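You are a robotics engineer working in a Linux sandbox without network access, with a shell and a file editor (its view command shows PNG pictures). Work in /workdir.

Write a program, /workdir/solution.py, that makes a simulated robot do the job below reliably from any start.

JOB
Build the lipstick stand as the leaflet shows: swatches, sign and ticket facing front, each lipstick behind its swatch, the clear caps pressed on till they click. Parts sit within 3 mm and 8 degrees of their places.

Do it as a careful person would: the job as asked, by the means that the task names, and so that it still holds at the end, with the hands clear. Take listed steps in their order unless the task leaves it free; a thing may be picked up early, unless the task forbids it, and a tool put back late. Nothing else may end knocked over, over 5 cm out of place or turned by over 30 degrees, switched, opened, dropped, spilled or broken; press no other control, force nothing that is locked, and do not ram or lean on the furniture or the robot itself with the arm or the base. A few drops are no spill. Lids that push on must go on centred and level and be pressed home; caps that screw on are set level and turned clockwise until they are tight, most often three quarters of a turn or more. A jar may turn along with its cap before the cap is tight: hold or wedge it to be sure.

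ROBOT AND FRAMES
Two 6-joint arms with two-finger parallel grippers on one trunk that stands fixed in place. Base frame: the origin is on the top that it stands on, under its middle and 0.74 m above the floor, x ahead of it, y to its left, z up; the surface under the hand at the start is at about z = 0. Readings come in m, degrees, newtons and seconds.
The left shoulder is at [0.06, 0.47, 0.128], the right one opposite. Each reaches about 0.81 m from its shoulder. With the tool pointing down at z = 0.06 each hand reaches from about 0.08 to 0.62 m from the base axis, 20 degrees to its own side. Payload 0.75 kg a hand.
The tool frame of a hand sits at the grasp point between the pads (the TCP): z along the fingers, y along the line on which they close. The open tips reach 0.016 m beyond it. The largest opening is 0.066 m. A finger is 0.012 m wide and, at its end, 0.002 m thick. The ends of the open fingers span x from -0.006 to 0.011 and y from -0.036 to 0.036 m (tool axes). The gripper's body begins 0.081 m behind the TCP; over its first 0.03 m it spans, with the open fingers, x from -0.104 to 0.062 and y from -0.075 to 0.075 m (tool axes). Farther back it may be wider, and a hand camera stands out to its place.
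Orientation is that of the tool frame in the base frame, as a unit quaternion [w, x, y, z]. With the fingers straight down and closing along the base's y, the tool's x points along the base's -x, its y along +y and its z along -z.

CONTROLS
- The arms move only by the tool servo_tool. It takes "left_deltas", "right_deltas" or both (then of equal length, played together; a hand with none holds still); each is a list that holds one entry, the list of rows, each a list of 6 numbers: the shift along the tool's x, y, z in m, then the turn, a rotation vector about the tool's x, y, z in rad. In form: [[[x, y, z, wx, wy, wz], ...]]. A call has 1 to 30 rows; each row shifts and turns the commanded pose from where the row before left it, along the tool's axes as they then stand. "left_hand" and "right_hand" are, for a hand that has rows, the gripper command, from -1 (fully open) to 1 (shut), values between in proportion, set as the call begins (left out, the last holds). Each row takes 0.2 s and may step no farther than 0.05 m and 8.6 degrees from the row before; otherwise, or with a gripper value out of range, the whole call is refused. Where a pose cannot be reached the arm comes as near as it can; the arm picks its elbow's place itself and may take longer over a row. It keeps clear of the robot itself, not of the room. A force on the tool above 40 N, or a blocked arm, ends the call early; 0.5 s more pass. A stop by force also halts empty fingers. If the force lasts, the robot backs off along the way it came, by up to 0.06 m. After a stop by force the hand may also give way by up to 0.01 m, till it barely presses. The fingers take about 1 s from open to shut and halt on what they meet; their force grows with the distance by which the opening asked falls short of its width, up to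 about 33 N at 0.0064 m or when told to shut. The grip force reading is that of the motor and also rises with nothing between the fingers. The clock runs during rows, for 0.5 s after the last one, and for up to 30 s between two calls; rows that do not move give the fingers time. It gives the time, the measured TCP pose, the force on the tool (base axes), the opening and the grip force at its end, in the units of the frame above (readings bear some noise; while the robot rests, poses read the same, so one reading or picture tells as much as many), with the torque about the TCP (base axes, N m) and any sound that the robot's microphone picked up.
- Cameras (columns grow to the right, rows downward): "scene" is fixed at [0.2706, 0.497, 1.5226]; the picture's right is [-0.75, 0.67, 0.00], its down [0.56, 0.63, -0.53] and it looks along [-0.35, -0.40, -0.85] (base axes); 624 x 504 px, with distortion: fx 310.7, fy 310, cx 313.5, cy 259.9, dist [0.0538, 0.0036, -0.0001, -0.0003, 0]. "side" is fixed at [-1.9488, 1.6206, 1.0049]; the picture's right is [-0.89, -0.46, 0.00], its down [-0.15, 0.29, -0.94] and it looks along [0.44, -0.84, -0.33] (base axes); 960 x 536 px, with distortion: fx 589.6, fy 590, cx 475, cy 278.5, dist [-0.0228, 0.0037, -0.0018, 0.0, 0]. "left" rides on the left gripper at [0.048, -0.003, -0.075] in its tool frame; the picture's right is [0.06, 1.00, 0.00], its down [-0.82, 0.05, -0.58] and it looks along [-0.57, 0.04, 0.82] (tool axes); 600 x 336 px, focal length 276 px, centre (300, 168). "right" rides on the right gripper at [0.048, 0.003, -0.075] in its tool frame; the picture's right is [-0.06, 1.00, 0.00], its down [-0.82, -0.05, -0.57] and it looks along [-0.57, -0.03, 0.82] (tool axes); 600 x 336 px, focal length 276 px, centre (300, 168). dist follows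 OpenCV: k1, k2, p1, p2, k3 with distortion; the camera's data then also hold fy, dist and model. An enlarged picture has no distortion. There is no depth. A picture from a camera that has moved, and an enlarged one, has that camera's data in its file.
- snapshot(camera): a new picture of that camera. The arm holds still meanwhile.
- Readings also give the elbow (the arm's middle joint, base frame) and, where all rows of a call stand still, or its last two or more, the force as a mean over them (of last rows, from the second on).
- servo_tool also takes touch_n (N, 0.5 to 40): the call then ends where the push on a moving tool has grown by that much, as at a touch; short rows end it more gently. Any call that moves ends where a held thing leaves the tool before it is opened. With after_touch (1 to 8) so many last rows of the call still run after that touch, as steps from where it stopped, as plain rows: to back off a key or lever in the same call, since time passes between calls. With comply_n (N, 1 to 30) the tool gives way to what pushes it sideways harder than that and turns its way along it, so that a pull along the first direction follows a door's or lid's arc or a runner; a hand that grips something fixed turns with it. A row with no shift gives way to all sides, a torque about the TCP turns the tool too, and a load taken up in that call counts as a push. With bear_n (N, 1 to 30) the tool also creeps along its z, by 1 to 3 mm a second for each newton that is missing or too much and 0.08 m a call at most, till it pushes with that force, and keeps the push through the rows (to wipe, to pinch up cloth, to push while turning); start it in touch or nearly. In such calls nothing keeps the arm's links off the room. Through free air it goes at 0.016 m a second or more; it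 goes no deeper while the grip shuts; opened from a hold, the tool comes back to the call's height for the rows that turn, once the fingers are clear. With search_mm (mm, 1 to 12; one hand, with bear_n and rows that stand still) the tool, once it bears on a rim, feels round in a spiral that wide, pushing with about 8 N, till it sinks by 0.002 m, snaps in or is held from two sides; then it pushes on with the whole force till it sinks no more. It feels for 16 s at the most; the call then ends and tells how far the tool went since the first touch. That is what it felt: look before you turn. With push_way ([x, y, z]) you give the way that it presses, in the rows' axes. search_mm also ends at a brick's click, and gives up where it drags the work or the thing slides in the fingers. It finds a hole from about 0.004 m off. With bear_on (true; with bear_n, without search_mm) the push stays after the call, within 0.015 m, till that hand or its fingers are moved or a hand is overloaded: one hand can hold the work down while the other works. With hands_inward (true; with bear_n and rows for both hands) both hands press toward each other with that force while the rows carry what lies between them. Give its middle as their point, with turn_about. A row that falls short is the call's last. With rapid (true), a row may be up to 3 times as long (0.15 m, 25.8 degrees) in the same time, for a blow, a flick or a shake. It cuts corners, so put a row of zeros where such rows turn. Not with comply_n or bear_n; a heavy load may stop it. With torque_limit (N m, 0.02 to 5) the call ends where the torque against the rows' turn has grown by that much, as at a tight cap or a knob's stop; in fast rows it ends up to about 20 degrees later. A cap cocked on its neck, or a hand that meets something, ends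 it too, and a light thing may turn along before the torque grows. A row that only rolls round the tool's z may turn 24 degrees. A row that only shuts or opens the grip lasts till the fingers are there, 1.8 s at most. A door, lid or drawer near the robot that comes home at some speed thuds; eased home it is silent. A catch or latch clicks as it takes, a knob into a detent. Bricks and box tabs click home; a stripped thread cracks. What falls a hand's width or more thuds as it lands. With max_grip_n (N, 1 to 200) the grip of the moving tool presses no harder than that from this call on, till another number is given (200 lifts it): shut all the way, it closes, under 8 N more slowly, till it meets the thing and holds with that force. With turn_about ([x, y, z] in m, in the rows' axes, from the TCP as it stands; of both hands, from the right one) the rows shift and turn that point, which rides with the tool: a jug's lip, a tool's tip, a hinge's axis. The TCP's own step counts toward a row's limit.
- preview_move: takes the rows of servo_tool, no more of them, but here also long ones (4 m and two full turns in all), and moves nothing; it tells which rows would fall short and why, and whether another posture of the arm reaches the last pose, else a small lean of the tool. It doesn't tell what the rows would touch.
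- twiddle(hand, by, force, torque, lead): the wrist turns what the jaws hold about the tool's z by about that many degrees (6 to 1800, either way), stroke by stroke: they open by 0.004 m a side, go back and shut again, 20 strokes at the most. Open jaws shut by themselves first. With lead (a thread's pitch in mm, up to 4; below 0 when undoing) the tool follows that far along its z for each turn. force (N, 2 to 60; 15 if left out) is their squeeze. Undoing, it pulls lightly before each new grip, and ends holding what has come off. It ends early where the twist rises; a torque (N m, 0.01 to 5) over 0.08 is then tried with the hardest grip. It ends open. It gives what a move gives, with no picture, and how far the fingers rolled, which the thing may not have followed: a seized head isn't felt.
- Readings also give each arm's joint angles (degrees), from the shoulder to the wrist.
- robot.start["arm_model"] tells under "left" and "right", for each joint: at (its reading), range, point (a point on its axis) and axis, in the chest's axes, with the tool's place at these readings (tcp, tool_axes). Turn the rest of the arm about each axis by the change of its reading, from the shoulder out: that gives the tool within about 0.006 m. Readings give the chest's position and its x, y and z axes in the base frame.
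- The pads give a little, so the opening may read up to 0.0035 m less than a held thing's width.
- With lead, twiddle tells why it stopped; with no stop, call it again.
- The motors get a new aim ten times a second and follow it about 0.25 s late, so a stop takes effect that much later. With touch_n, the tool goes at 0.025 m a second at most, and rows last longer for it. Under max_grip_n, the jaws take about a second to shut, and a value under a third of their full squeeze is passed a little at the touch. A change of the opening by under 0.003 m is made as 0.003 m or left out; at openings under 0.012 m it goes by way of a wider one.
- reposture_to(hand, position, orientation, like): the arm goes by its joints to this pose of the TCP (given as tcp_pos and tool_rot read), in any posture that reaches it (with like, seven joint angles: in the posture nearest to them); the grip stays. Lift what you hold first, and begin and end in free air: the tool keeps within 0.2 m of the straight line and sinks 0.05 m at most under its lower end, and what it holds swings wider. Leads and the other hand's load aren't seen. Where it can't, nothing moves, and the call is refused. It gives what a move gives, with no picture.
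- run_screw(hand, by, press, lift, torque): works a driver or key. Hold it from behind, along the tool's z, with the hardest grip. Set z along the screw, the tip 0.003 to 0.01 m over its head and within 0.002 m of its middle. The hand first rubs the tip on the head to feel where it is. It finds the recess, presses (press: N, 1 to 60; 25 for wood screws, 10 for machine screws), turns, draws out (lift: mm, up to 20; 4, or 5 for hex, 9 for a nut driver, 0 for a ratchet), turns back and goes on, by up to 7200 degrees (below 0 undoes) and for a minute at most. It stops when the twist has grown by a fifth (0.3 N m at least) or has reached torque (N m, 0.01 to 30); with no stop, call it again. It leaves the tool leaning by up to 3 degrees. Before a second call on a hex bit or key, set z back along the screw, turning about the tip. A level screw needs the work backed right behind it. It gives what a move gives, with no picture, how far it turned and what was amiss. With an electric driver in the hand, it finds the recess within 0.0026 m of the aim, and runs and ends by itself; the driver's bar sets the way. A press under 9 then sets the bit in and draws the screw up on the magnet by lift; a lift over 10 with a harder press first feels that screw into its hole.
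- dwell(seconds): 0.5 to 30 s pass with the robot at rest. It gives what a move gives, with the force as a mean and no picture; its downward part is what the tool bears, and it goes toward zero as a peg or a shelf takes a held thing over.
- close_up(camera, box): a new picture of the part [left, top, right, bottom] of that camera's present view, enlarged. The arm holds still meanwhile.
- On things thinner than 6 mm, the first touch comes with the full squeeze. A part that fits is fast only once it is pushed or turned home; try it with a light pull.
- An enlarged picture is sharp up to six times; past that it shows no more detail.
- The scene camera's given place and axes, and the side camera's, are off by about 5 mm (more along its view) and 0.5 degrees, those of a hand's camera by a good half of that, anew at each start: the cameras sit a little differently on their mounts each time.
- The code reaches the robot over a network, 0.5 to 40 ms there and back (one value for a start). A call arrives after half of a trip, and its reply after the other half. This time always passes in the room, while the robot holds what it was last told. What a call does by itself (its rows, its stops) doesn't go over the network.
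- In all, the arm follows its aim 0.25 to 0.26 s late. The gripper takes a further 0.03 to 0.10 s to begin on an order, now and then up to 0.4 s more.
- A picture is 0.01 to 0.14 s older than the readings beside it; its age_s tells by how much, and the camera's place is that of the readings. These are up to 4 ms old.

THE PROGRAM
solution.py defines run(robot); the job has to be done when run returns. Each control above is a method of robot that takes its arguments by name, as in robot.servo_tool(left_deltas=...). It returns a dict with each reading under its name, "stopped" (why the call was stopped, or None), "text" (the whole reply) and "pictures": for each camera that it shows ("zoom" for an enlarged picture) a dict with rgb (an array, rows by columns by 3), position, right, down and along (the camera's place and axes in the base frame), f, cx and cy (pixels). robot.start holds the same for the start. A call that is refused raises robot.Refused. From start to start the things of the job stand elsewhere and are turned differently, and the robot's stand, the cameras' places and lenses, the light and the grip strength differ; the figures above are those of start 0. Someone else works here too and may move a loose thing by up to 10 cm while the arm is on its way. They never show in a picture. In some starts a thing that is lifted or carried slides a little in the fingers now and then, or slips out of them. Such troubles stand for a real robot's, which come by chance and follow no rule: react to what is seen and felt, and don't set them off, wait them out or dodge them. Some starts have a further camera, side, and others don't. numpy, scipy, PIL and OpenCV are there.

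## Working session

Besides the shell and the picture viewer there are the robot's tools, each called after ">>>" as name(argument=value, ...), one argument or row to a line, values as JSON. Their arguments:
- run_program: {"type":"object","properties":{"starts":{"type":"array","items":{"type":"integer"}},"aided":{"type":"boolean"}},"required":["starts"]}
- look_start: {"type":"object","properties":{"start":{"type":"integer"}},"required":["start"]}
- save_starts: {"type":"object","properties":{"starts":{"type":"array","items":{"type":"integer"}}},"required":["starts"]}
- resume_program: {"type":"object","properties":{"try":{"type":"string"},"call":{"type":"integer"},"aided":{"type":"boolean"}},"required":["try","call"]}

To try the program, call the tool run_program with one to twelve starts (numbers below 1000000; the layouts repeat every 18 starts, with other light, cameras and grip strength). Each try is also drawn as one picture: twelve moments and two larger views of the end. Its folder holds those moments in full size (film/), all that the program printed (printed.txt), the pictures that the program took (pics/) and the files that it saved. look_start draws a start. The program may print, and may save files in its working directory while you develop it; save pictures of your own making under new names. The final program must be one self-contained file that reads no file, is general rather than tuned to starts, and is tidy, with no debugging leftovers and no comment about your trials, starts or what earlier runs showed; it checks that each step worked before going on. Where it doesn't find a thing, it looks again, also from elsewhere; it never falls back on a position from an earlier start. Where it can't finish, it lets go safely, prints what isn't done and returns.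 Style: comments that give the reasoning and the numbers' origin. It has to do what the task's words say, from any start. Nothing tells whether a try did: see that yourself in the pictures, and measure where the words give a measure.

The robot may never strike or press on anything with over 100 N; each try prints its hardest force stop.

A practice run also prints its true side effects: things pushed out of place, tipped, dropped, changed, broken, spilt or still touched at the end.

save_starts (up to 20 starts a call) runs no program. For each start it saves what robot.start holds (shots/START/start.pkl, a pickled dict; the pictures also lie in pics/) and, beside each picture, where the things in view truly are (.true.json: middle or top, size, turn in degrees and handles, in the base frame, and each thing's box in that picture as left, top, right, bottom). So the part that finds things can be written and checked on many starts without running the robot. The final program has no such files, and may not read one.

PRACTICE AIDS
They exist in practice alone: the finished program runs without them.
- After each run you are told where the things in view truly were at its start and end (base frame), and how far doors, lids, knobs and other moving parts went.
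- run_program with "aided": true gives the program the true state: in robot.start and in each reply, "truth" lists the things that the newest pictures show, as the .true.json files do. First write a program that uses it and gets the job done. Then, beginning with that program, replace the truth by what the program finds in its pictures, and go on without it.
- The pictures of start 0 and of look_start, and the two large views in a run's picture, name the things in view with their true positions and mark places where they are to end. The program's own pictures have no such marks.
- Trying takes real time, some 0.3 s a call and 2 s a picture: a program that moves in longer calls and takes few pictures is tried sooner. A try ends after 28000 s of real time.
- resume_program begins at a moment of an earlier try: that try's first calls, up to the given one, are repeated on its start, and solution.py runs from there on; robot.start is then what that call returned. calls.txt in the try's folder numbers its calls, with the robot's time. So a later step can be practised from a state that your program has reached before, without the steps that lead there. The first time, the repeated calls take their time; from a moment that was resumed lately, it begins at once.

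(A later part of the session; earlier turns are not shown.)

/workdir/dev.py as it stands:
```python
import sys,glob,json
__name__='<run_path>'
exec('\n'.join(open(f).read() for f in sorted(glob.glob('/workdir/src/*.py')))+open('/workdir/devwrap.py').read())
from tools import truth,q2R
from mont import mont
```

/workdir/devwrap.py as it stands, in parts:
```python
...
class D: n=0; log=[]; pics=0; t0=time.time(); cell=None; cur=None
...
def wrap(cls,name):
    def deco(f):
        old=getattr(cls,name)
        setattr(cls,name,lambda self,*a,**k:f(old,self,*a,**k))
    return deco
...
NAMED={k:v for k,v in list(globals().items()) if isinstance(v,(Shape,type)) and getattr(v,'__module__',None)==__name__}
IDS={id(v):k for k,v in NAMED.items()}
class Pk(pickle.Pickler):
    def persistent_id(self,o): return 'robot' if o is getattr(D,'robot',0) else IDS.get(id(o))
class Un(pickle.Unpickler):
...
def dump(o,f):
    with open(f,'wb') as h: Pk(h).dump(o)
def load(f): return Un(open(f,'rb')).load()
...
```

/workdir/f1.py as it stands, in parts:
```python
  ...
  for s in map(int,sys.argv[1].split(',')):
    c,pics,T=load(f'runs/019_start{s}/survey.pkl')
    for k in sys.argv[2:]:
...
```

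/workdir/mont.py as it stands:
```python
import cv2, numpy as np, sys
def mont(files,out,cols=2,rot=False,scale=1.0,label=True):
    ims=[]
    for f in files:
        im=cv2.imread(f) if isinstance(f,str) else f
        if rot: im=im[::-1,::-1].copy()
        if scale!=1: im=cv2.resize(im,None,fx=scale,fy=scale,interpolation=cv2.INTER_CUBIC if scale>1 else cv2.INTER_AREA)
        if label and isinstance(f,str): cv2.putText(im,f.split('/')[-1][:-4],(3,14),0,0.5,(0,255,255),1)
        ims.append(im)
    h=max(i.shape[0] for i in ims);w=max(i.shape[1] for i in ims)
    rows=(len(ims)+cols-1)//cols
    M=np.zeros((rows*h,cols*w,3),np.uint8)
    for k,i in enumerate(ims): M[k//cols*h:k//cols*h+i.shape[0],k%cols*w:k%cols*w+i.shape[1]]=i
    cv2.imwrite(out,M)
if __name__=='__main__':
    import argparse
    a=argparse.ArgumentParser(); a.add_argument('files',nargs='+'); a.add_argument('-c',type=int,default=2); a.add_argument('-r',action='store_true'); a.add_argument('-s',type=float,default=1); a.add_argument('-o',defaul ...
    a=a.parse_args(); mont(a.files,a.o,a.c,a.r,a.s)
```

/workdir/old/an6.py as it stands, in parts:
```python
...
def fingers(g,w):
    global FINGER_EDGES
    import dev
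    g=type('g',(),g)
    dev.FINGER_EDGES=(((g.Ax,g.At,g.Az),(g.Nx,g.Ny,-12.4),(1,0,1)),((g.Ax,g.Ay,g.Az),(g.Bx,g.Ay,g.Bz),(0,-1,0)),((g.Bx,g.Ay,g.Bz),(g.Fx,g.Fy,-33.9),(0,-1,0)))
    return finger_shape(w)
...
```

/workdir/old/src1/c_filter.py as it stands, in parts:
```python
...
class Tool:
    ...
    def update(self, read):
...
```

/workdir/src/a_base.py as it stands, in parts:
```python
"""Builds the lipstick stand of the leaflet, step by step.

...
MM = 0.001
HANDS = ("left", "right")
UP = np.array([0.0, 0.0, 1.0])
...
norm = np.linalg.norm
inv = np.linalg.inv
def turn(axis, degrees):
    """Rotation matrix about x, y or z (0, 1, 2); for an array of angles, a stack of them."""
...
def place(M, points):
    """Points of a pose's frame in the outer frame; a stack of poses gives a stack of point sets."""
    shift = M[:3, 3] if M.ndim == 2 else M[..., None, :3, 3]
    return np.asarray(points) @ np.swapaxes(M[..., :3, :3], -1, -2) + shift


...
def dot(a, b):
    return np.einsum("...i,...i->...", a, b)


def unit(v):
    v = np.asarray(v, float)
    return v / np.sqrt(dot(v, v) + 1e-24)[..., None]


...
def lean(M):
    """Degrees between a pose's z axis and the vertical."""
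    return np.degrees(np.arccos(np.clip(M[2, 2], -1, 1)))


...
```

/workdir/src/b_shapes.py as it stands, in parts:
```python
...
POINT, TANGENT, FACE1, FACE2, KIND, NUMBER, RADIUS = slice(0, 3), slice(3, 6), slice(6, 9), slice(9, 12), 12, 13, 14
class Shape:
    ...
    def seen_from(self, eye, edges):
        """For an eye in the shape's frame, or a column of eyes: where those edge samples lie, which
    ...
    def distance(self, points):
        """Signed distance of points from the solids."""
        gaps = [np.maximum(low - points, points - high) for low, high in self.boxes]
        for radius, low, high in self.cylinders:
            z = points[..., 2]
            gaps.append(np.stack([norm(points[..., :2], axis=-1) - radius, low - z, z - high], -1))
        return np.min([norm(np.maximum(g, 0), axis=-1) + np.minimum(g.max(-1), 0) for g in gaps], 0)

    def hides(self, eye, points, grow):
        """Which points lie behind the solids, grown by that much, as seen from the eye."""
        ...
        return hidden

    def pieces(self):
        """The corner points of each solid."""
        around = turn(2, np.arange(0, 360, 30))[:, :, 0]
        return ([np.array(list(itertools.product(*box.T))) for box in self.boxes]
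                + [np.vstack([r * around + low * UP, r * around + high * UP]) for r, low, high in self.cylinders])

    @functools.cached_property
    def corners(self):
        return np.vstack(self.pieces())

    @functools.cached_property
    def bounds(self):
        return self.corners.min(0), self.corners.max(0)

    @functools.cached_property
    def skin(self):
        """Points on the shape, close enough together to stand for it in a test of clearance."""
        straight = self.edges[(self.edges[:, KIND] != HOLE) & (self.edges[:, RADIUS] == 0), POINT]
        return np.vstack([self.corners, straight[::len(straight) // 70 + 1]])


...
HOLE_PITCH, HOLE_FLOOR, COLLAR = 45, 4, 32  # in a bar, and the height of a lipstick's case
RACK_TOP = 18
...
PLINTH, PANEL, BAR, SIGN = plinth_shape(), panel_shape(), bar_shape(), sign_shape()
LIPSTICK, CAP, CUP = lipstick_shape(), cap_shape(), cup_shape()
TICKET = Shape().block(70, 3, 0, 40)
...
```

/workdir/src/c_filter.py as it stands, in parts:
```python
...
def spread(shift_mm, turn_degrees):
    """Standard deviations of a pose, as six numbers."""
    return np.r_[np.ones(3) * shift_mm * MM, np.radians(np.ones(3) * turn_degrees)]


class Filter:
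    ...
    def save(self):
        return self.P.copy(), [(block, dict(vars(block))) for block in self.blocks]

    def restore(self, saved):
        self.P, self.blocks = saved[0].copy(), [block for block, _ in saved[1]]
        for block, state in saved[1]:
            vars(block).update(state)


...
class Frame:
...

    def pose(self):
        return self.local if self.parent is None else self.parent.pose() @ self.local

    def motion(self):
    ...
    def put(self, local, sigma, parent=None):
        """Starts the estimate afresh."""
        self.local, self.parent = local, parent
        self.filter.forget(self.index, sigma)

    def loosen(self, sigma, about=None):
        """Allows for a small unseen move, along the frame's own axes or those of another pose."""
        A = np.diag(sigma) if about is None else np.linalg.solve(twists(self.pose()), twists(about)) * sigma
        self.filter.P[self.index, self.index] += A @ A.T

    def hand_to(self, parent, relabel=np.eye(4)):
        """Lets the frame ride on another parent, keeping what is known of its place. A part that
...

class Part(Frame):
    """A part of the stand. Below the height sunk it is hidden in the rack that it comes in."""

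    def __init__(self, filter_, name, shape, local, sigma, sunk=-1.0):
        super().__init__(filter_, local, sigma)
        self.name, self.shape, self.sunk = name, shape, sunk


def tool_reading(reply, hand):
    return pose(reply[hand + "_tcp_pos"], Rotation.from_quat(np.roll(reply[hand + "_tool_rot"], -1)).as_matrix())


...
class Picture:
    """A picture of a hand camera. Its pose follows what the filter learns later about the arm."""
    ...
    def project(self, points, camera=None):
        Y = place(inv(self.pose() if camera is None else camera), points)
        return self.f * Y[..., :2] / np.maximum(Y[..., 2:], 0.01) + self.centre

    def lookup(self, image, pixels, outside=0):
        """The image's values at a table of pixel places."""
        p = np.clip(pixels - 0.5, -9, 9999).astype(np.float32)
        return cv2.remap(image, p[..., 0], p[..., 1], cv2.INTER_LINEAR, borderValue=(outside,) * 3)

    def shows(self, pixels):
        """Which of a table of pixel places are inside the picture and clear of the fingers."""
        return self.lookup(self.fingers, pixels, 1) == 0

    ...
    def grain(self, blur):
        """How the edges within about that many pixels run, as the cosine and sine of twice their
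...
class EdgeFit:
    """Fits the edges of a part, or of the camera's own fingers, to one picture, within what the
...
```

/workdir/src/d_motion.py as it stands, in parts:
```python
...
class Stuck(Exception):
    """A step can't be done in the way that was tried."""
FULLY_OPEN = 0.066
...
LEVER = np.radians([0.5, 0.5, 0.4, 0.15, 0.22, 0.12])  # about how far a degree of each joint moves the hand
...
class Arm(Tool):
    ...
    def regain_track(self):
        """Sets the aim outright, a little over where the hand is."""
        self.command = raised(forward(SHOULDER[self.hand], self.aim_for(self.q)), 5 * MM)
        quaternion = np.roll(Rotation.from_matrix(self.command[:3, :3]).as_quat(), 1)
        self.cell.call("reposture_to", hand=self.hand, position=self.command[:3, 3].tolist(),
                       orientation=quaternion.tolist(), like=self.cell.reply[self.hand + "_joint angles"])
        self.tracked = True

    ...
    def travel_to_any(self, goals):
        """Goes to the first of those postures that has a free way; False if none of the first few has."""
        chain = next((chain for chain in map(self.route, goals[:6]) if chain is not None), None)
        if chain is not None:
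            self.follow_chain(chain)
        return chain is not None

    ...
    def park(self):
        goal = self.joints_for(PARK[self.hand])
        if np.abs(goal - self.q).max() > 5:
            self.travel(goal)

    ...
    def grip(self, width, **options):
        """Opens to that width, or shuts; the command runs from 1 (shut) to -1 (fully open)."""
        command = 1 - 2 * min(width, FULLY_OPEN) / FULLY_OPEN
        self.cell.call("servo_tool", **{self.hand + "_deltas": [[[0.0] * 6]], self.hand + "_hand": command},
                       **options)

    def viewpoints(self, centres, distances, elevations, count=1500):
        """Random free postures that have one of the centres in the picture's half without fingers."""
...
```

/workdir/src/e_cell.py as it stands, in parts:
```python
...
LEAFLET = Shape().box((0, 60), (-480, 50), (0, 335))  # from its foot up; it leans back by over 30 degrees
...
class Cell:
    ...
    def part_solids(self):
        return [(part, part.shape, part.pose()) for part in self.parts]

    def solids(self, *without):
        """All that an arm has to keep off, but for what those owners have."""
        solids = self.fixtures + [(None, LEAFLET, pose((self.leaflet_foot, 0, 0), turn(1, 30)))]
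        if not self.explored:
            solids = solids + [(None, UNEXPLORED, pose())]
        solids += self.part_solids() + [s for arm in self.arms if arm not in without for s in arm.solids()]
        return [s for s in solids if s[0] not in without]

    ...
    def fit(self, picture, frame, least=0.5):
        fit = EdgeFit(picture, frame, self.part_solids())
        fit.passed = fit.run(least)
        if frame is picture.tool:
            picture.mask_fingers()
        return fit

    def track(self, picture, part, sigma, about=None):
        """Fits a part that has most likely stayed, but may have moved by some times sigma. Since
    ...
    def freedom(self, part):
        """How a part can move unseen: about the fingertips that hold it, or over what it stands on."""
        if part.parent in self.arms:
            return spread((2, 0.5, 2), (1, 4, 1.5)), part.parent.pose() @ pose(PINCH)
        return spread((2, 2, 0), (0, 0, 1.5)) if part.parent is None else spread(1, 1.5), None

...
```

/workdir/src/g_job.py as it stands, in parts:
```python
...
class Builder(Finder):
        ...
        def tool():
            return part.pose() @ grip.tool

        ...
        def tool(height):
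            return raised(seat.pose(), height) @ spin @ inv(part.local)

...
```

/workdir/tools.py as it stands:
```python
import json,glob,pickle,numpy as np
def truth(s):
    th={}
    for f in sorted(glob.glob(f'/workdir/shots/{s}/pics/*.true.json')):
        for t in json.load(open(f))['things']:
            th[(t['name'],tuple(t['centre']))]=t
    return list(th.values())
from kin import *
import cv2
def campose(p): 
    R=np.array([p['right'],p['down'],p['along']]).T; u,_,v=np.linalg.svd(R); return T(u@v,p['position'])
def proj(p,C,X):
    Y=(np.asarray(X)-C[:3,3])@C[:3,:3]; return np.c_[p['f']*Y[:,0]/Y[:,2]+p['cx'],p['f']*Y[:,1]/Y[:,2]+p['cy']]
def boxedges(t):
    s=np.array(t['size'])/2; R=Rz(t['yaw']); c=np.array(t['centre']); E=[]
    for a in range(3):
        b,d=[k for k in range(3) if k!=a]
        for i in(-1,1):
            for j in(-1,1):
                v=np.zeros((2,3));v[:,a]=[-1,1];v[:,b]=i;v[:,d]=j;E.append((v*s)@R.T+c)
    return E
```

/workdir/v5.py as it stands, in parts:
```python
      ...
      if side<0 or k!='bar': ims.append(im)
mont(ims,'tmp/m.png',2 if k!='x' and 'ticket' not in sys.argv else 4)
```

```bash
cd /workdir && cat > src/f_find.py <<'E'
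# ----------------------------------------------------------------------------------------------
# Finding the parts
# ----------------------------------------------------------------------------------------------
WORK_AREA = np.array([(0.0, -0.54), (0.50, 0.38)])  # the table within reach of the hands
MIDDLE = np.array([(0.17, -0.14), (0.41, 0.14)])  # where both hands reach, and so where the plinth has to be


def spots(area, pitch):
    """A grid of points on the table."""
    return np.stack(np.meshgrid(*(np.arange(*ends, pitch) for ends in area.T), 0), -1).reshape(-1, 3)


def lying(shape):
    """A round part on its side, with its middle over the origin."""
    radius, _, height = shape.bounds[1]
    return pose(radius * UP, turn(0, 90)) @ pose(-height / 2 * UP)


def flat_patch(xs, y, zs):
    """Points on a face that looks to the front, and their normals."""
    points = MM * np.array([(x, y, z) for x in np.linspace(*xs, 15) for z in np.linspace(*zs, 3)])
    return points, np.tile([0.0, -1, 0], (len(points), 1))


def round_patch(radius, zs):
    normals = np.tile(turn(2, np.arange(0, 360, 20))[:, :, 0], (3, 1))
    return MM * (radius * normals + np.outer(np.repeat(np.linspace(*zs, 3), 18), UP)), normals


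class Stock:
    """A kind of part as it comes: how many, how it may rest (a pose and a range of headings for
    each way), the patches that tell its colours, and the face that is printed on one side only."""

    def __init__(self, name, shape, count, rests, patches=(), face=None, racked=False):
        self.name, self.shape, self.count, self.rests = name, shape, count, rests
        self.patches, self.face, self.racked = patches, face, racked


HALF_TURN, FULL_TURN, ROUND = (-180, 0), (-180, 180), (0, 1)
# Large parts come first: they are the surest, and each one found corrects the arms' errors further.
STOCK = [Stock("plinth", PLINTH, 1, [(pose(), HALF_TURN)]),
         Stock("bar", BAR, 2, [(pose(), HALF_TURN)], face=flat_patch((-70, 70), -19, (6, 10)),
               patches=[flat_patch((x - 11, x + 11), -19, (6, 10)) for x in (-HOLE_PITCH, 0, HOLE_PITCH)]),
         Stock("panel", PANEL, 2, [(pose(RACK_TOP * MM * UP), FULL_TURN)], racked=True),
         Stock("sign", SIGN, 1, [(pose(4 * MM * UP), HALF_TURN)], face=flat_patch((-60, 60), -1.5, (45, 65)),
               racked=True),
         Stock("ticket", TICKET, 1, [(pose(8 * MM * UP), HALF_TURN)], face=flat_patch((-26, 26), -1.5, (22, 28)),
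               racked=True),
         Stock("cup", CUP, 2, [(pose(), ROUND), (lying(CUP), FULL_TURN)], [round_patch(17.8, (12, 32))]),
         Stock("lipstick", LIPSTICK, 6, [(pose(), ROUND), (lying(LIPSTICK), FULL_TURN)], [round_patch(10, (10, 22))]),
         Stock("cap", CAP, 6, [(pose(), ROUND), (lying(CAP), FULL_TURN)])]


def votes(picture, shape, edges, poses, blur):
    """For each of many poses: how much of those edges runs with the picture's grain, and how much
    of them is in view. Poses farther off than 0.55 m show too small to count."""
    seen_as = (inv(picture.pose()) @ poses).astype(np.float32)
    middles = seen_as[:, :3, :3] @ np.mean(shape.bounds, 0) + seen_as[:, :3, 3]
    pixels = picture.project(middles, np.eye(4))
    near = np.flatnonzero((np.abs(pixels - picture.size / 2) < picture.size / 2 + 10).all(1)
                          & (dot(middles, middles) < 0.55 ** 2))
    result, edges = np.zeros((2, len(poses))), edges.astype(np.float32)
    for start in range(0, len(near), 2000):
        chunk = near[start:start + 2000]
        M = seen_as[chunk]
        points, facing, crease = shape.seen_from(-M[:, None, :3, 3] @ M[:, :3, :3], edges)
        Y, T = place(M, points), edges[:, TANGENT] @ np.swapaxes(M[:, :3, :3], 1, 2)
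        slopes = Y[..., :2] / np.maximum(Y[..., 2:], 0.01)
        x, y = np.moveaxis(T[..., :2] - slopes * T[..., 2:], -1, 0)
        cos, sin, free = np.moveaxis(picture.lookup(picture.grain(blur), picture.f * slopes + picture.centre), -1, 0)
        weight = free * facing * np.where(crease, 0.3, 1)
        agreement = (cos * (y * y - x * x) - 2 * sin * x * y) / (x * x + y * y + 1e-9)
        result[:, chunk] = (weight * agreement).mean(1), weight.mean(1)
    return result


class Finder(Cell):
    def __init__(self, robot):
        super().__init__(robot)
        self.missing = [Part(self.filter, stock) for stock in STOCK for _ in range(stock.count)]
        self.plinth = self.missing[0]

    def loose(self, shape=None):
        """The parts that are known to wait on the table or in the rack."""
        return [part for part in self.parts if part.parent is None and shape in (None, part.shape)]

    def free_arms(self, point):
        return sorted((arm for arm in self.arms if not arm.held), key=lambda arm: norm(arm.stand.local[:3, 3] - point))

    # -- looking round -------------------------------------------------------------------------
    def in_view(self, arm, Q, points, part=None):
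        """Which points each posture's picture would show, and the way from each to the camera."""
        cameras, wide = arm.pose(Q) @ arm.camera.local, Picture(arm.lens, arm)
        eyes = cameras[:, None, :3, 3]
        seen = wide.shows(wide.project(points, cameras))
        for owner, shape, M in self.part_solids() + self.fixtures:
            if owner is not (part or self):
                seen &= ~shape.hides(place(inv(M), eyes), place(inv(M), points), 0)
        return seen, eyes - points

    def coverage(self, arm, Q, points):
        """How well each posture's picture would show what stands on each point: fully up to 0.35 m away."""
        (foot, sights), (top, _) = (self.in_view(arm, Q, points + height * MM * UP) for height in (24, 50))
        return (foot & top) * np.clip((0.52 - norm(sights, axis=-1)) / 0.17, 0, 1)

    def sweep(self, arm, area, times, before=(), most=6):
        """Takes pictures, each from another side, till what the arm can see of an area has mostly
        been seen that many times."""
        points = spots(area, 0.03)
        points = points[(norm(points - arm.stand.local[:3, 3], axis=1) < 0.68) & (self.room(points) > 0)]
        taken = list(before)
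        for _ in range(most * (len(points) > 0)):
            seen = sum((self.coverage(picture.tool, picture.q[None], points)[0] for picture in taken), 0 * points[:, 0])
            need = np.maximum(times - seen, 0)
            Q = arm.viewpoints(points, (0.24, 0.34), (40, 80))
            if not len(Q) or need.mean() < 0.12 * times:
                return
            gain = self.coverage(arm, Q, points) @ need ** 1.5
            eyes = (arm.pose(Q) @ arm.camera.local)[:, :3, 3]
            for picture in taken:
                gain *= 1 - 0.7 * np.exp(-(norm(eyes - picture.pose()[:3, 3], axis=1) / 0.12) ** 2)
            if not arm.travel_to_any(Q[np.argsort(-gain / (1 + 0.4 * norm((Q - arm.q) * LEVER, axis=1)))]):
                return
            taken.append(self.picture(arm))
            yield taken[-1]

    def room(self, points):
        """How far points on the table are from all that is known to stand on it."""
        solids = self.fixtures + [self.leaflet(0.48)] + self.part_solids()
        return np.min([shape.distance(place(inv(M), points + 10 * MM * UP)) for _, shape, M in solids], 0)

    # -- recognising ---------------------------------------------------------------------------
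    def candidates(self, stock, rest, headings, pictures, area):
        """The likeliest poses of a part in an area, with their scores. All places and headings are
        tried with a few edge samples against blurred pictures, and the best ever more closely."""
        shape, size = stock.shape, np.ptp(stock.shape.bounds, axis=0).max()
        edges = self.rng.permutation(shape.edges[place(rest, shape.edges[:, POINT])[:, 2] > stock.racked * 0.0185 - MM])
        pitch = 4 * MM + size / 40
        swing = np.degrees(2.2 * pitch / size) if headings != ROUND else 1

        def poses(trials):
            return pose(trials * [1, 1, 0], turn(2, trials[:, 2])) @ rest

        def scores(trials, blur, samples):
            M = poses(trials)
            agreement, shown = sum(votes(picture, shape, edges[:samples], M, blur) for picture in pictures)
            return agreement / (shown + 0.5)  # which favours what several pictures show

        grid = spots(area, pitch)
        grid = grid[self.room(grid) > 5 * MM]
        if not len(grid):
            return []
        trials = np.array([grid + angle * UP for angle in np.arange(*headings, swing)])
        rough = np.ravel([scores(layer, 600 * pitch, 16) for layer in trials])
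        trials = trials.reshape(-1, 3)[np.argsort(-rough)[:len(rough) // 30 + 50]]
        trials, peaks = trials[np.argsort(-scores(trials, 600 * pitch, 60))], []
        while len(trials) and len(peaks) < 12 + 2 * stock.count:
            peaks.append(trials[0])
            trials = trials[(np.abs(trials - trials[0]) > 2.5 * np.array([pitch, pitch, swing])).any(1)]
        for share in (0.6, 0.35, 0.2):
            trials = np.array(peaks)[:, None] + self.rng.standard_normal((40, 3)) * share * [pitch, pitch, swing]
            fine = scores(trials.reshape(-1, 3), 2.5, 120).reshape(len(peaks), -1)
            peaks = trials[np.arange(len(peaks)), fine.argmax(1)]
        return sorted(zip(fine.max(1), poses(peaks)), key=lambda found: -found[0])

    def verify(self, part, pictures):
        """Fits a part to all pictures, nearest first; the share of its outline in view that lies on
        edges, or None if fewer than two pictures show it."""
        pictures = sorted(pictures, key=lambda picture: norm((picture.pose() - part.pose())[:3, 3]))
        fits = [fit for fit in (self.fit(picture, part) for picture in pictures[:10]) if fit.seen]
        if len(fits) > 1:
            return np.average([fit.support for fit in fits], weights=[fit.outline.sum() for fit in fits])
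        return None

    def find(self, stock, pictures, area):
        """Looks in the pictures for the missing parts of a kind."""
        for rest, headings in stock.rests:
            wanted = [part for part in self.missing if part.stock is stock]
            for score, M in self.candidates(stock, rest, headings, pictures, area) if wanted else ():
                if wanted and score > 0.2 and self.room(M[None, :3, 3] * [1, 1, 0]) > 5 * MM:
                    if self.try_at(wanted[0], M, pictures):
                        self.missing.remove(wanted.pop(0))

    def try_at(self, part, M, pictures):
        before, racked = self.filter.save(), part.stock.racked
        part.put(M, spread(racked, 1.5 * racked))  # what is racked leans a little
        part.loosen(spread((4, 4, 0.05), (0.02, 0.02, 2)) * (3 if part is self.plinth else 1), pose(M[:3, 3]))
        part.sunk = RACK_TOP * MM if racked else -1.0
        self.parts.append(part)
        if (self.verify(part, pictures) or 0) < 0.55:
            self.parts.remove(part)
            self.filter.restore(before)
            return False
        part.pictures = pictures
        return True

    def take_stock(self, area, pictures=(), rounds=3):
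        """Looks over an area, strikes off the parts that aren't where they were and seeks all that
        are missing. While some still are, it looks again from other sides, then everywhere."""
        pictures = list(pictures)
        for k in range(rounds):
            fresh = []
            for arm in self.free_arms(np.r_[area.mean(0), 0]):
                for picture in self.sweep(arm, area, 3 + 1.5 * k, pictures + fresh):
                    fresh.append(picture)
                    self.fit(picture, self.plinth)
                arm.park()
            for part in self.loose():
                if (self.verify(part, fresh) or 1) < 0.4:
                    self.strike_off(part)
            pictures += fresh
            for stock in STOCK:
                self.find(stock, pictures, area)
            if not self.missing:
                return
            area = WORK_AREA if k else np.clip(area + [[-0.1], [0.1]], *WORK_AREA)

    def strike_off(self, part):
        self.parts.remove(part)
        self.missing.append(part)

    def survey(self):
        """Learns the arms' errors from their own fingers and from the plinth, then finds the rest."""
        for arm in self.arms:
            arm.regain_track()
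        for arm in self.arms:
            arm.park()
            for width in (24 * MM, FULLY_OPEN):
                arm.grip(width)
                self.fit(self.picture(arm), arm, 0.4)
        pictures = []
        for arm in self.arms + self.arms:
            if self.plinth in self.missing or all(picture.tool is not arm for picture in pictures):
                fresh = list(self.sweep(arm, MIDDLE, 3, most=3))
                arm.park()
                if self.plinth in self.missing:
                    self.find(STOCK[0], fresh, MIDDLE)
                else:
                    self.verify(self.plinth, fresh)
                pictures += fresh * (self.plinth in self.parts)
        if self.plinth in self.missing:
            raise Stuck("the plinth is nowhere to be seen")
        self.take_stock(WORK_AREA, pictures)
        # The leaflet stands behind the bars, which are 38 mm wide.
        self.leaflet_foot = max([self.leaflet_foot] + [bar.pose()[0, 3] + 35 * MM for bar in self.loose(BAR)])
        self.explored = True

    # -- colours -------------------------------------------------------------------------------
    def clarity(self, arm, Q, part, patch):
        """How well each posture's picture would show each point of a patch: 1 is head on from 0.3 m."""
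        M = part.pose()
        seen, sights = self.in_view(arm, Q, place(M, patch[0]), part)
        return seen * np.maximum(dot(unit(sights), patch[1] @ M[:3, :3].T), 0) ** 2 * 0.09 / dot(sights, sights)

    def shades(self, part, patch):
        """A patch's log colours in the part's pictures, against the table's, with their weights."""
        colours, weights = [], []
        for picture in part.pictures:
            pixels = picture.project(place(part.pose(), patch[0]))
            colours.append(np.log((picture.lookup(picture.rgb, pixels[None])[0] + 8) / (picture.white + 8)))
            weights.append(self.clarity(picture.tool, picture.q[None], part, patch)[0] / len(pixels))
        return np.vstack(colours), np.concatenate(weights)

    def colour(self, part, patch):
        """A patch's median log colour; if the pictures so far show too little of it, a hand goes to look."""
        for arm in 2 * self.free_arms(part.pose()[:3, 3]):
            if self.shades(part, patch)[1].sum() > 0.1:
                break
            focus = place(part.pose(), patch[0])
            Q = arm.viewpoints(focus.mean(0), (0.15, 0.28), (20, 55))
            if len(Q) and arm.travel_to_any(Q[np.argsort(-self.clarity(arm, Q, part, patch).sum(1))]):
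                picture = self.picture(arm)
                if self.track(picture, part, *self.freedom(part)).passed:
                    part.pictures = [*part.pictures, picture]
        colours, weights = self.shades(part, patch)
        if not weights.any():
            raise Stuck(f"the colour of a {part.name} can't be seen")
        return np.quantile(colours, 0.5, axis=0, weights=weights, method="inverted_cdf")

    def read(self, part):
        """Settles which side of a part is its front, and reads its colours."""
        if part.stock.face is not None:
            back = pose(R=turn(2, 180))
            sides = [self.shades(part, [place(M, values) for values in part.stock.face]) for M in (pose(), back)]
            if all(weights.sum() > 0.1 for _, weights in sides):
                near, far = (np.cov(colours.T, aweights=weights).trace() for colours, weights in sides)
                if far > 4 * near:  # print varies far more than a blank face does
                    part.hand_to(None, back)
        part.colours = np.array([self.colour(part, patch) for patch in part.stock.patches])
E
python - <<'E'
s=open('/workdir/src/c_filter.py').read()
old=s[s.index('class Part(Frame):'):s.index('def tool_reading')]
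new='''class Part(Frame):
    """A part of the stand. Below the height sunk it is hidden in the rack that it comes in."""

    def __init__(self, filter_, stock):
        super().__init__(filter_, pose(), np.zeros(6))
        self.stock, self.name, self.shape = stock, stock.name, stock.shape
        self.sunk, self.pictures, self.colours = -1.0, [], None


'''
s=s.replace(old,new)
s=s.replace('''    def pose(self):
        return self.tool.pose(self.q) @ self.tool.camera.local
''','''    @functools.cached_property
    def white(self):
        """The colour of the pale table, which fills most of a picture."""
        room = self.rgb[::4, ::4][self.fingers[::4, ::4] == 0]
        return np.median(room[room.sum(1) >= np.median(room.sum(1))], 0)

    def pose(self):
        return self.tool.pose(self.q) @ self.tool.camera.local
''')
open('/workdir/src/c_filter.py','w').write(s)
s=open('/workdir/src/e_cell.py').read()
s=s.replace('''    def solids(self, *without):''','''    def leaflet(self, foot):
        return None, LEAFLET, pose((foot, 0, 0), turn(1, 30))

    def solids(self, *without):''')
s=s.replace('''self.fixtures + [(None, LEAFLET, pose((self.leaflet_foot, 0, 0), turn(1, 30)))]''','''self.fixtures + [self.leaflet(self.leaflet_foot)]''')
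s=s.replace('''        return spread((2, 2, 0), (0, 0, 1.5)) if part.parent is None else spread(1, 1.5), None''','''        if part.parent is None:
            return spread((2, 2, 0), (0, 0, 1.5)), pose(part.pose()[:3, 3])
        return spread(1, 1.5), None''')
open('/workdir/src/e_cell.py','w').write(s)
E
cat > f3.py <<'E'
from dev import *
def offline(s):
    c0,_=load(f'runs/019_start{s}/first.pkl'); _,pics,T=load(f'runs/019_start{s}/survey.pkl')
    c=c0; c.missing=[Part(c.filter,st) for st in STOCK for _ in range(st.count)]; c.plinth=c.missing[0]
    for p in pics: p.tool=c.arms[HANDS.index(p.tool.hand)]; p.fixed_solids=[]
    return c,pics,T
@wrap(Finder,'try_at')
def _(old,self,part,M,pics):
    r=old(self,part,M,pics); D.out.append((f'{D.v or 0:.2f}' if r else f'x{D.v or 0:.2f}')+('L' if lean(M)>45 else '')); return r
@wrap(Finder,'verify')
def _(old,self,*a):
    D.v=old(self,*a); return D.v
for s in map(int,sys.argv[1].split(',')):
    c,pics,T=offline(s); t0=time.time(); D.out=[]
    c.find(STOCK[0],pics[:3],MIDDLE); print(s,'plinth',D.out,end=' ')
    c.verify(c.plinth,pics[9:12]); print(f'{D.v:.2f}')
    for p in pics[3:9]+pics[12:]: c.fit(p,c.plinth)
    res={}
    for st in STOCK[1:]:
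        D.out=[]; t=time.time(); c.find(st,pics,WORK_AREA); res[st.name]=(D.out,time.time()-t)
    for st in STOCK:
        tr=[t for t in truth(s) if t['name'].split()[-1]==st.name]; o=[]
        for p in c.loose(st.shape):
            d=[norm(np.array(t['centre'][:2])-p.pose()[:2,3])*1000 for t in tr]
            o.append(f'{min(d):.1f}' if d and min(d)<15 else f'({p.pose()[0,3]:.2f},{p.pose()[1,3]:.2f})')
        r=res.get(st.name,([],0)); print('  ',st.name,f'{r[1]:.0f}s',' '.join(r[0]),'|',' '.join(o))
    dump((c,pics),f'tmp/found{s}.pkl')
E
(python f3.py 0,1,2 > tmp/a.txt 2>&1 &  python f3.py 3,4,5 > tmp/b.txt 2>&1; wait); cat tmp/a.txt tmp/b.txt
```

```text
0 plinth ['0.93'] 0.94
   plinth 0s  | 4.4
   bar 9s 0.83 0.84 | 3.0 3.6
   panel 12s 0.94 0.60 | 4.8 4.6
   sign 7s 0.62 | 6.0
   ticket 8s 0.97 | (0.28,0.34)
   cup 3s 0.86 0.89 | 4.3 5.1
   lipstick 4s 0.91 0.97 0.93 0.96 0.96 0.97 | 3.0 3.3 2.6 4.5 3.1 3.6
   cap 5s 0.72 0.72 0.71 0.72 0.67 0.71 | (0.20,-0.12) (0.12,-0.24) (0.09,-0.34) (0.14,-0.18) (0.05,-0.26) (0.02,-0.15)
1 plinth ['0.94'] 0.97
   plinth 0s  | 0.9
   bar 9s 0.88 0.86 | 1.9 1.7
   panel 15s 0.94 0.96 | 0.3 0.2
   sign 7s 0.82 | 0.9
   ticket 9s 0.69 | 2.4
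   cup 3s 0.84 0.87 | 0.6 1.0
   lipstick 4s 0.94 0.97 0.97 0.95 0.94 0.97 | 2.7 1.5 2.5 2.0 2.1 2.0
   cap 4s 0.77 0.60 0.71 0.72 0.76 0.72 | (0.21,-0.22) (0.25,-0.43) (0.08,-0.30) (0.12,-0.29) 1.6 (0.19,-0.49)
2 plinth ['0.95'] 0.86
   plinth 0s  | 2.0
   bar 8s 0.88 0.89 | 1.3 1.2
   panel 15s 0.95 0.62 | 3.0 9.3
   sign 8s 0.67 | 4.5
   ticket 9s 0.98 | 3.5
   cup 3s 0.86 0.90 | 3.4 2.4
   lipstick 4s 0.95 0.95 0.96 0.94 0.98 0.96 | 1.0 1.2 2.0 0.6 1.5 1.1
   cap 5s 0.77 0.78 0.73 0.74 0.79 0.78 | (0.23,-0.36) 1.0 (0.23,-0.25) (0.17,-0.20) (0.08,-0.26) (0.12,-0.36)
3 plinth ['1.00'] 0.95
   plinth 0s  | 5.5
   bar 8s 0.85 0.88 | 6.1 6.3
   panel 14s 0.95 0.96 | 5.4 5.0
   sign 7s 0.74 | 5.6
   ticket 7s 0.97 | 4.9
   cup 3s 0.78 0.83 | 5.0 5.2
   lipstick 4s 0.93 0.96 0.99 0.94 0.98 0.98 | 5.7 5.8 4.9 5.3 5.7 5.5
   cap 20s 0.71 0.77 0.75 0.70 0.74 x0.43 x0.40L x0.52L x0.47L x0.52L 0.56L | (0.10,-0.33) (0.22,-0.17) (0.21,-0.31) (0.23,-0.22) 5.6 (0.34,0.18)
4 plinth ['0.97'] 0.94
   plinth 0s  | 2.9
   bar 9s 0.89 0.88 | 1.9 1.8
   panel 15s 0.91 0.95 | 3.2 3.3
   sign 8s 0.59 | 3.6
   ticket 10s 0.97 | 3.6
   cup 3s 0.80 0.81 | 3.5 3.8
   lipstick 4s 0.85 0.96 0.99 0.99 0.99 0.99 | (0.28,-0.42) 1.8 2.3 2.4 1.4 1.5
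   cap 5s 0.84 0.79 0.81 0.80 0.81 0.59 | (0.25,-0.29) (0.10,-0.14) (0.19,-0.18) 2.3 (0.23,-0.23) (0.16,-0.38)
5 plinth ['0.91'] 0.89
   plinth 0s  | 5.5
   bar 9s 0.89 0.88 | 6.5 5.3
   panel 17s 0.92 0.94 | 5.4 5.5
   sign 9s 0.65 | 5.8
   ticket 9s 0.95 | 5.7
   cup 3s 0.79 0.83 | 4.7 4.9
   lipstick 3s 0.97 0.96 0.96 0.97 0.98 0.81 | 5.4 5.3 4.8 6.1 4.5 (0.26,-0.34)
   cap 3s 0.84 0.76 0.86 0.82 0.78 0.79 | (0.12,-0.15) (0.27,-0.22) 4.6 (0.32,-0.50) (0.21,-0.38) (0.27,-0.44)
```

```bash
cd /workdir && cat > f4.py <<'E'
from dev import *
def crops(s,name,k,n=5,z=2.2):
    c,pics=load(f'tmp/found{s}.pkl'); part=[p for p in c.parts if p.name==name][k]; ims=[]
    for p in sorted(pics,key=lambda p:norm((p.pose()-part.pose())[:3,3])):
        f=EdgeFit(p,part,c.part_solids())
        if not f.seen: continue
        u=p.project(place(part.pose(),f.samples[:,POINT])); m=p.project(place(part.pose(),np.mean(part.shape.bounds,0)[None]))[0]
        A=np.array([[-z,0,z*(m[0]-.5)+150],[0,-z,z*(m[1]-.5)+150]]); im=cv2.warpAffine(p.rgb.astype('u1')[...,::-1],A,(300,300),flags=cv2.INTER_CUBIC)
        for v in (m-u)*z+150: cv2.circle(im,(int(v[0]),int(v[1])),0,(0,255,0),-1)
        cv2.putText(im,f'{s} {name}',(2,12),0,.45,(0,255,255),1); ims.append(im)
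    return (ims+[ims[0]*0]*n)[:n]
ims=[]
for a in sys.argv[1:]:
    s,name,k=a.split(':'); ims+=crops(int(s),name,int(k),z=1.2 if name in('sign','panel') else 2.2)
mont(ims,'tmp/m.png',5)
E
python f4.py 0:panel:1 1:ticket:0 1:cap:1 4:cap:5 5:lipstick:5; python - <<'E'
import sys; sys.path.insert(0,'/workdir')
from dev import *
for s in (4,5): print([(t['name'],t['centre'][:2]) for t in truth(s) if t['name'].endswith('lipstick')])
E
```

```text
[('beige lipstick', [0.158, -0.252]), ('pink lipstick', [0.277, -0.13]), ('orange lipstick', [0.151, -0.32]), ('red lipstick', [0.149, -0.177]), ('purple lipstick', [0.159, -0.376]), ('brown lipstick', [0.269, -0.243])]
[('beige lipstick', [0.155, -0.34]), ('pink lipstick', [0.398, -0.061]), ('orange lipstick', [0.265, -0.445]), ('red lipstick', [0.393, -0.18]), ('purple lipstick', [0.281, -0.402]), ('brown lipstick', [0.262, -0.295])]Traceback (most recent call last):
  File "/workdir/f4.py", line 14, in <module>
    s,name,k=a.split(':'); ims+=crops(int(s),name,int(k),z=1.2 if name in('sign','panel') else 2.2)
                                ~~~~~^^^^^^^^^^^^^^^^^^^^^^^^^^^^^^^^^^^^^^^^^^^^^^^^^^^^^^^^^^^^^^
  File "/workdir/f4.py", line 3, in crops
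    c,pics=load(f'tmp/found{s}.pkl'); part=[p for p in c.parts if p.name==name][k]; ims=[]
           ~~~~^^^^^^^^^^^^^^^^^^^^^
  File "<string>", line 1837, in load
TypeError: 'NoneType' object cannot be interpreted as an integer
```

View /workdir/tmp/m.png

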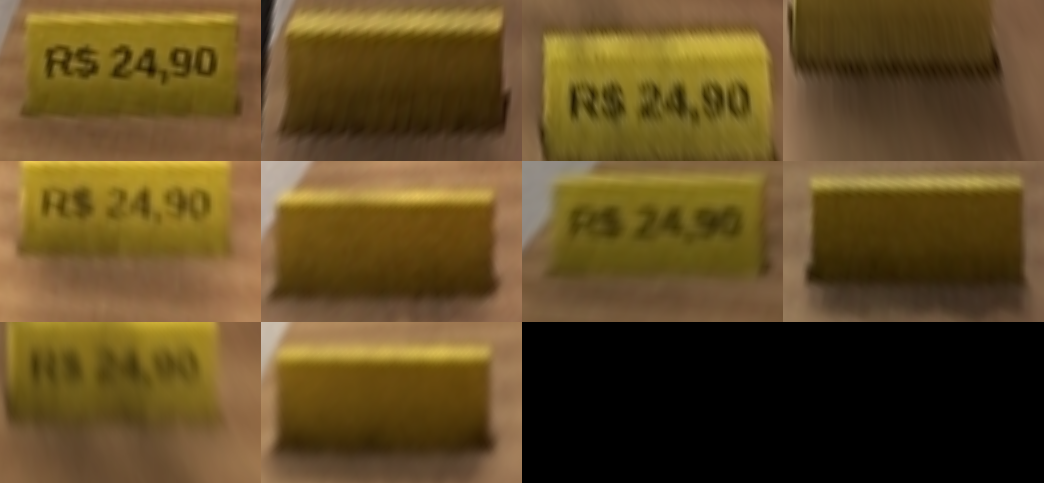

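```bash
cd /workdir && python - <<'E'
s=open('devwrap.py').read()
s=s.replace("IDS={id(v):k","NAMED.update({'stock_'+v.name:v for v in STOCK})\nIDS={id(v):k").replace("getattr(D,'robot',0) else","getattr(D,'robot',D) else")
open('devwrap.py','w').write(s)
E
(python f3.py 0,1,2 > tmp/a.txt 2>&1 &  python f3.py 3,4,5 > tmp/b.txt 2>&1; wait); python f4.py 0:panel:1 1:ticket:0 1:cap:1 4:cap:5 5:lipstick:5
```

```text
(no output)
```

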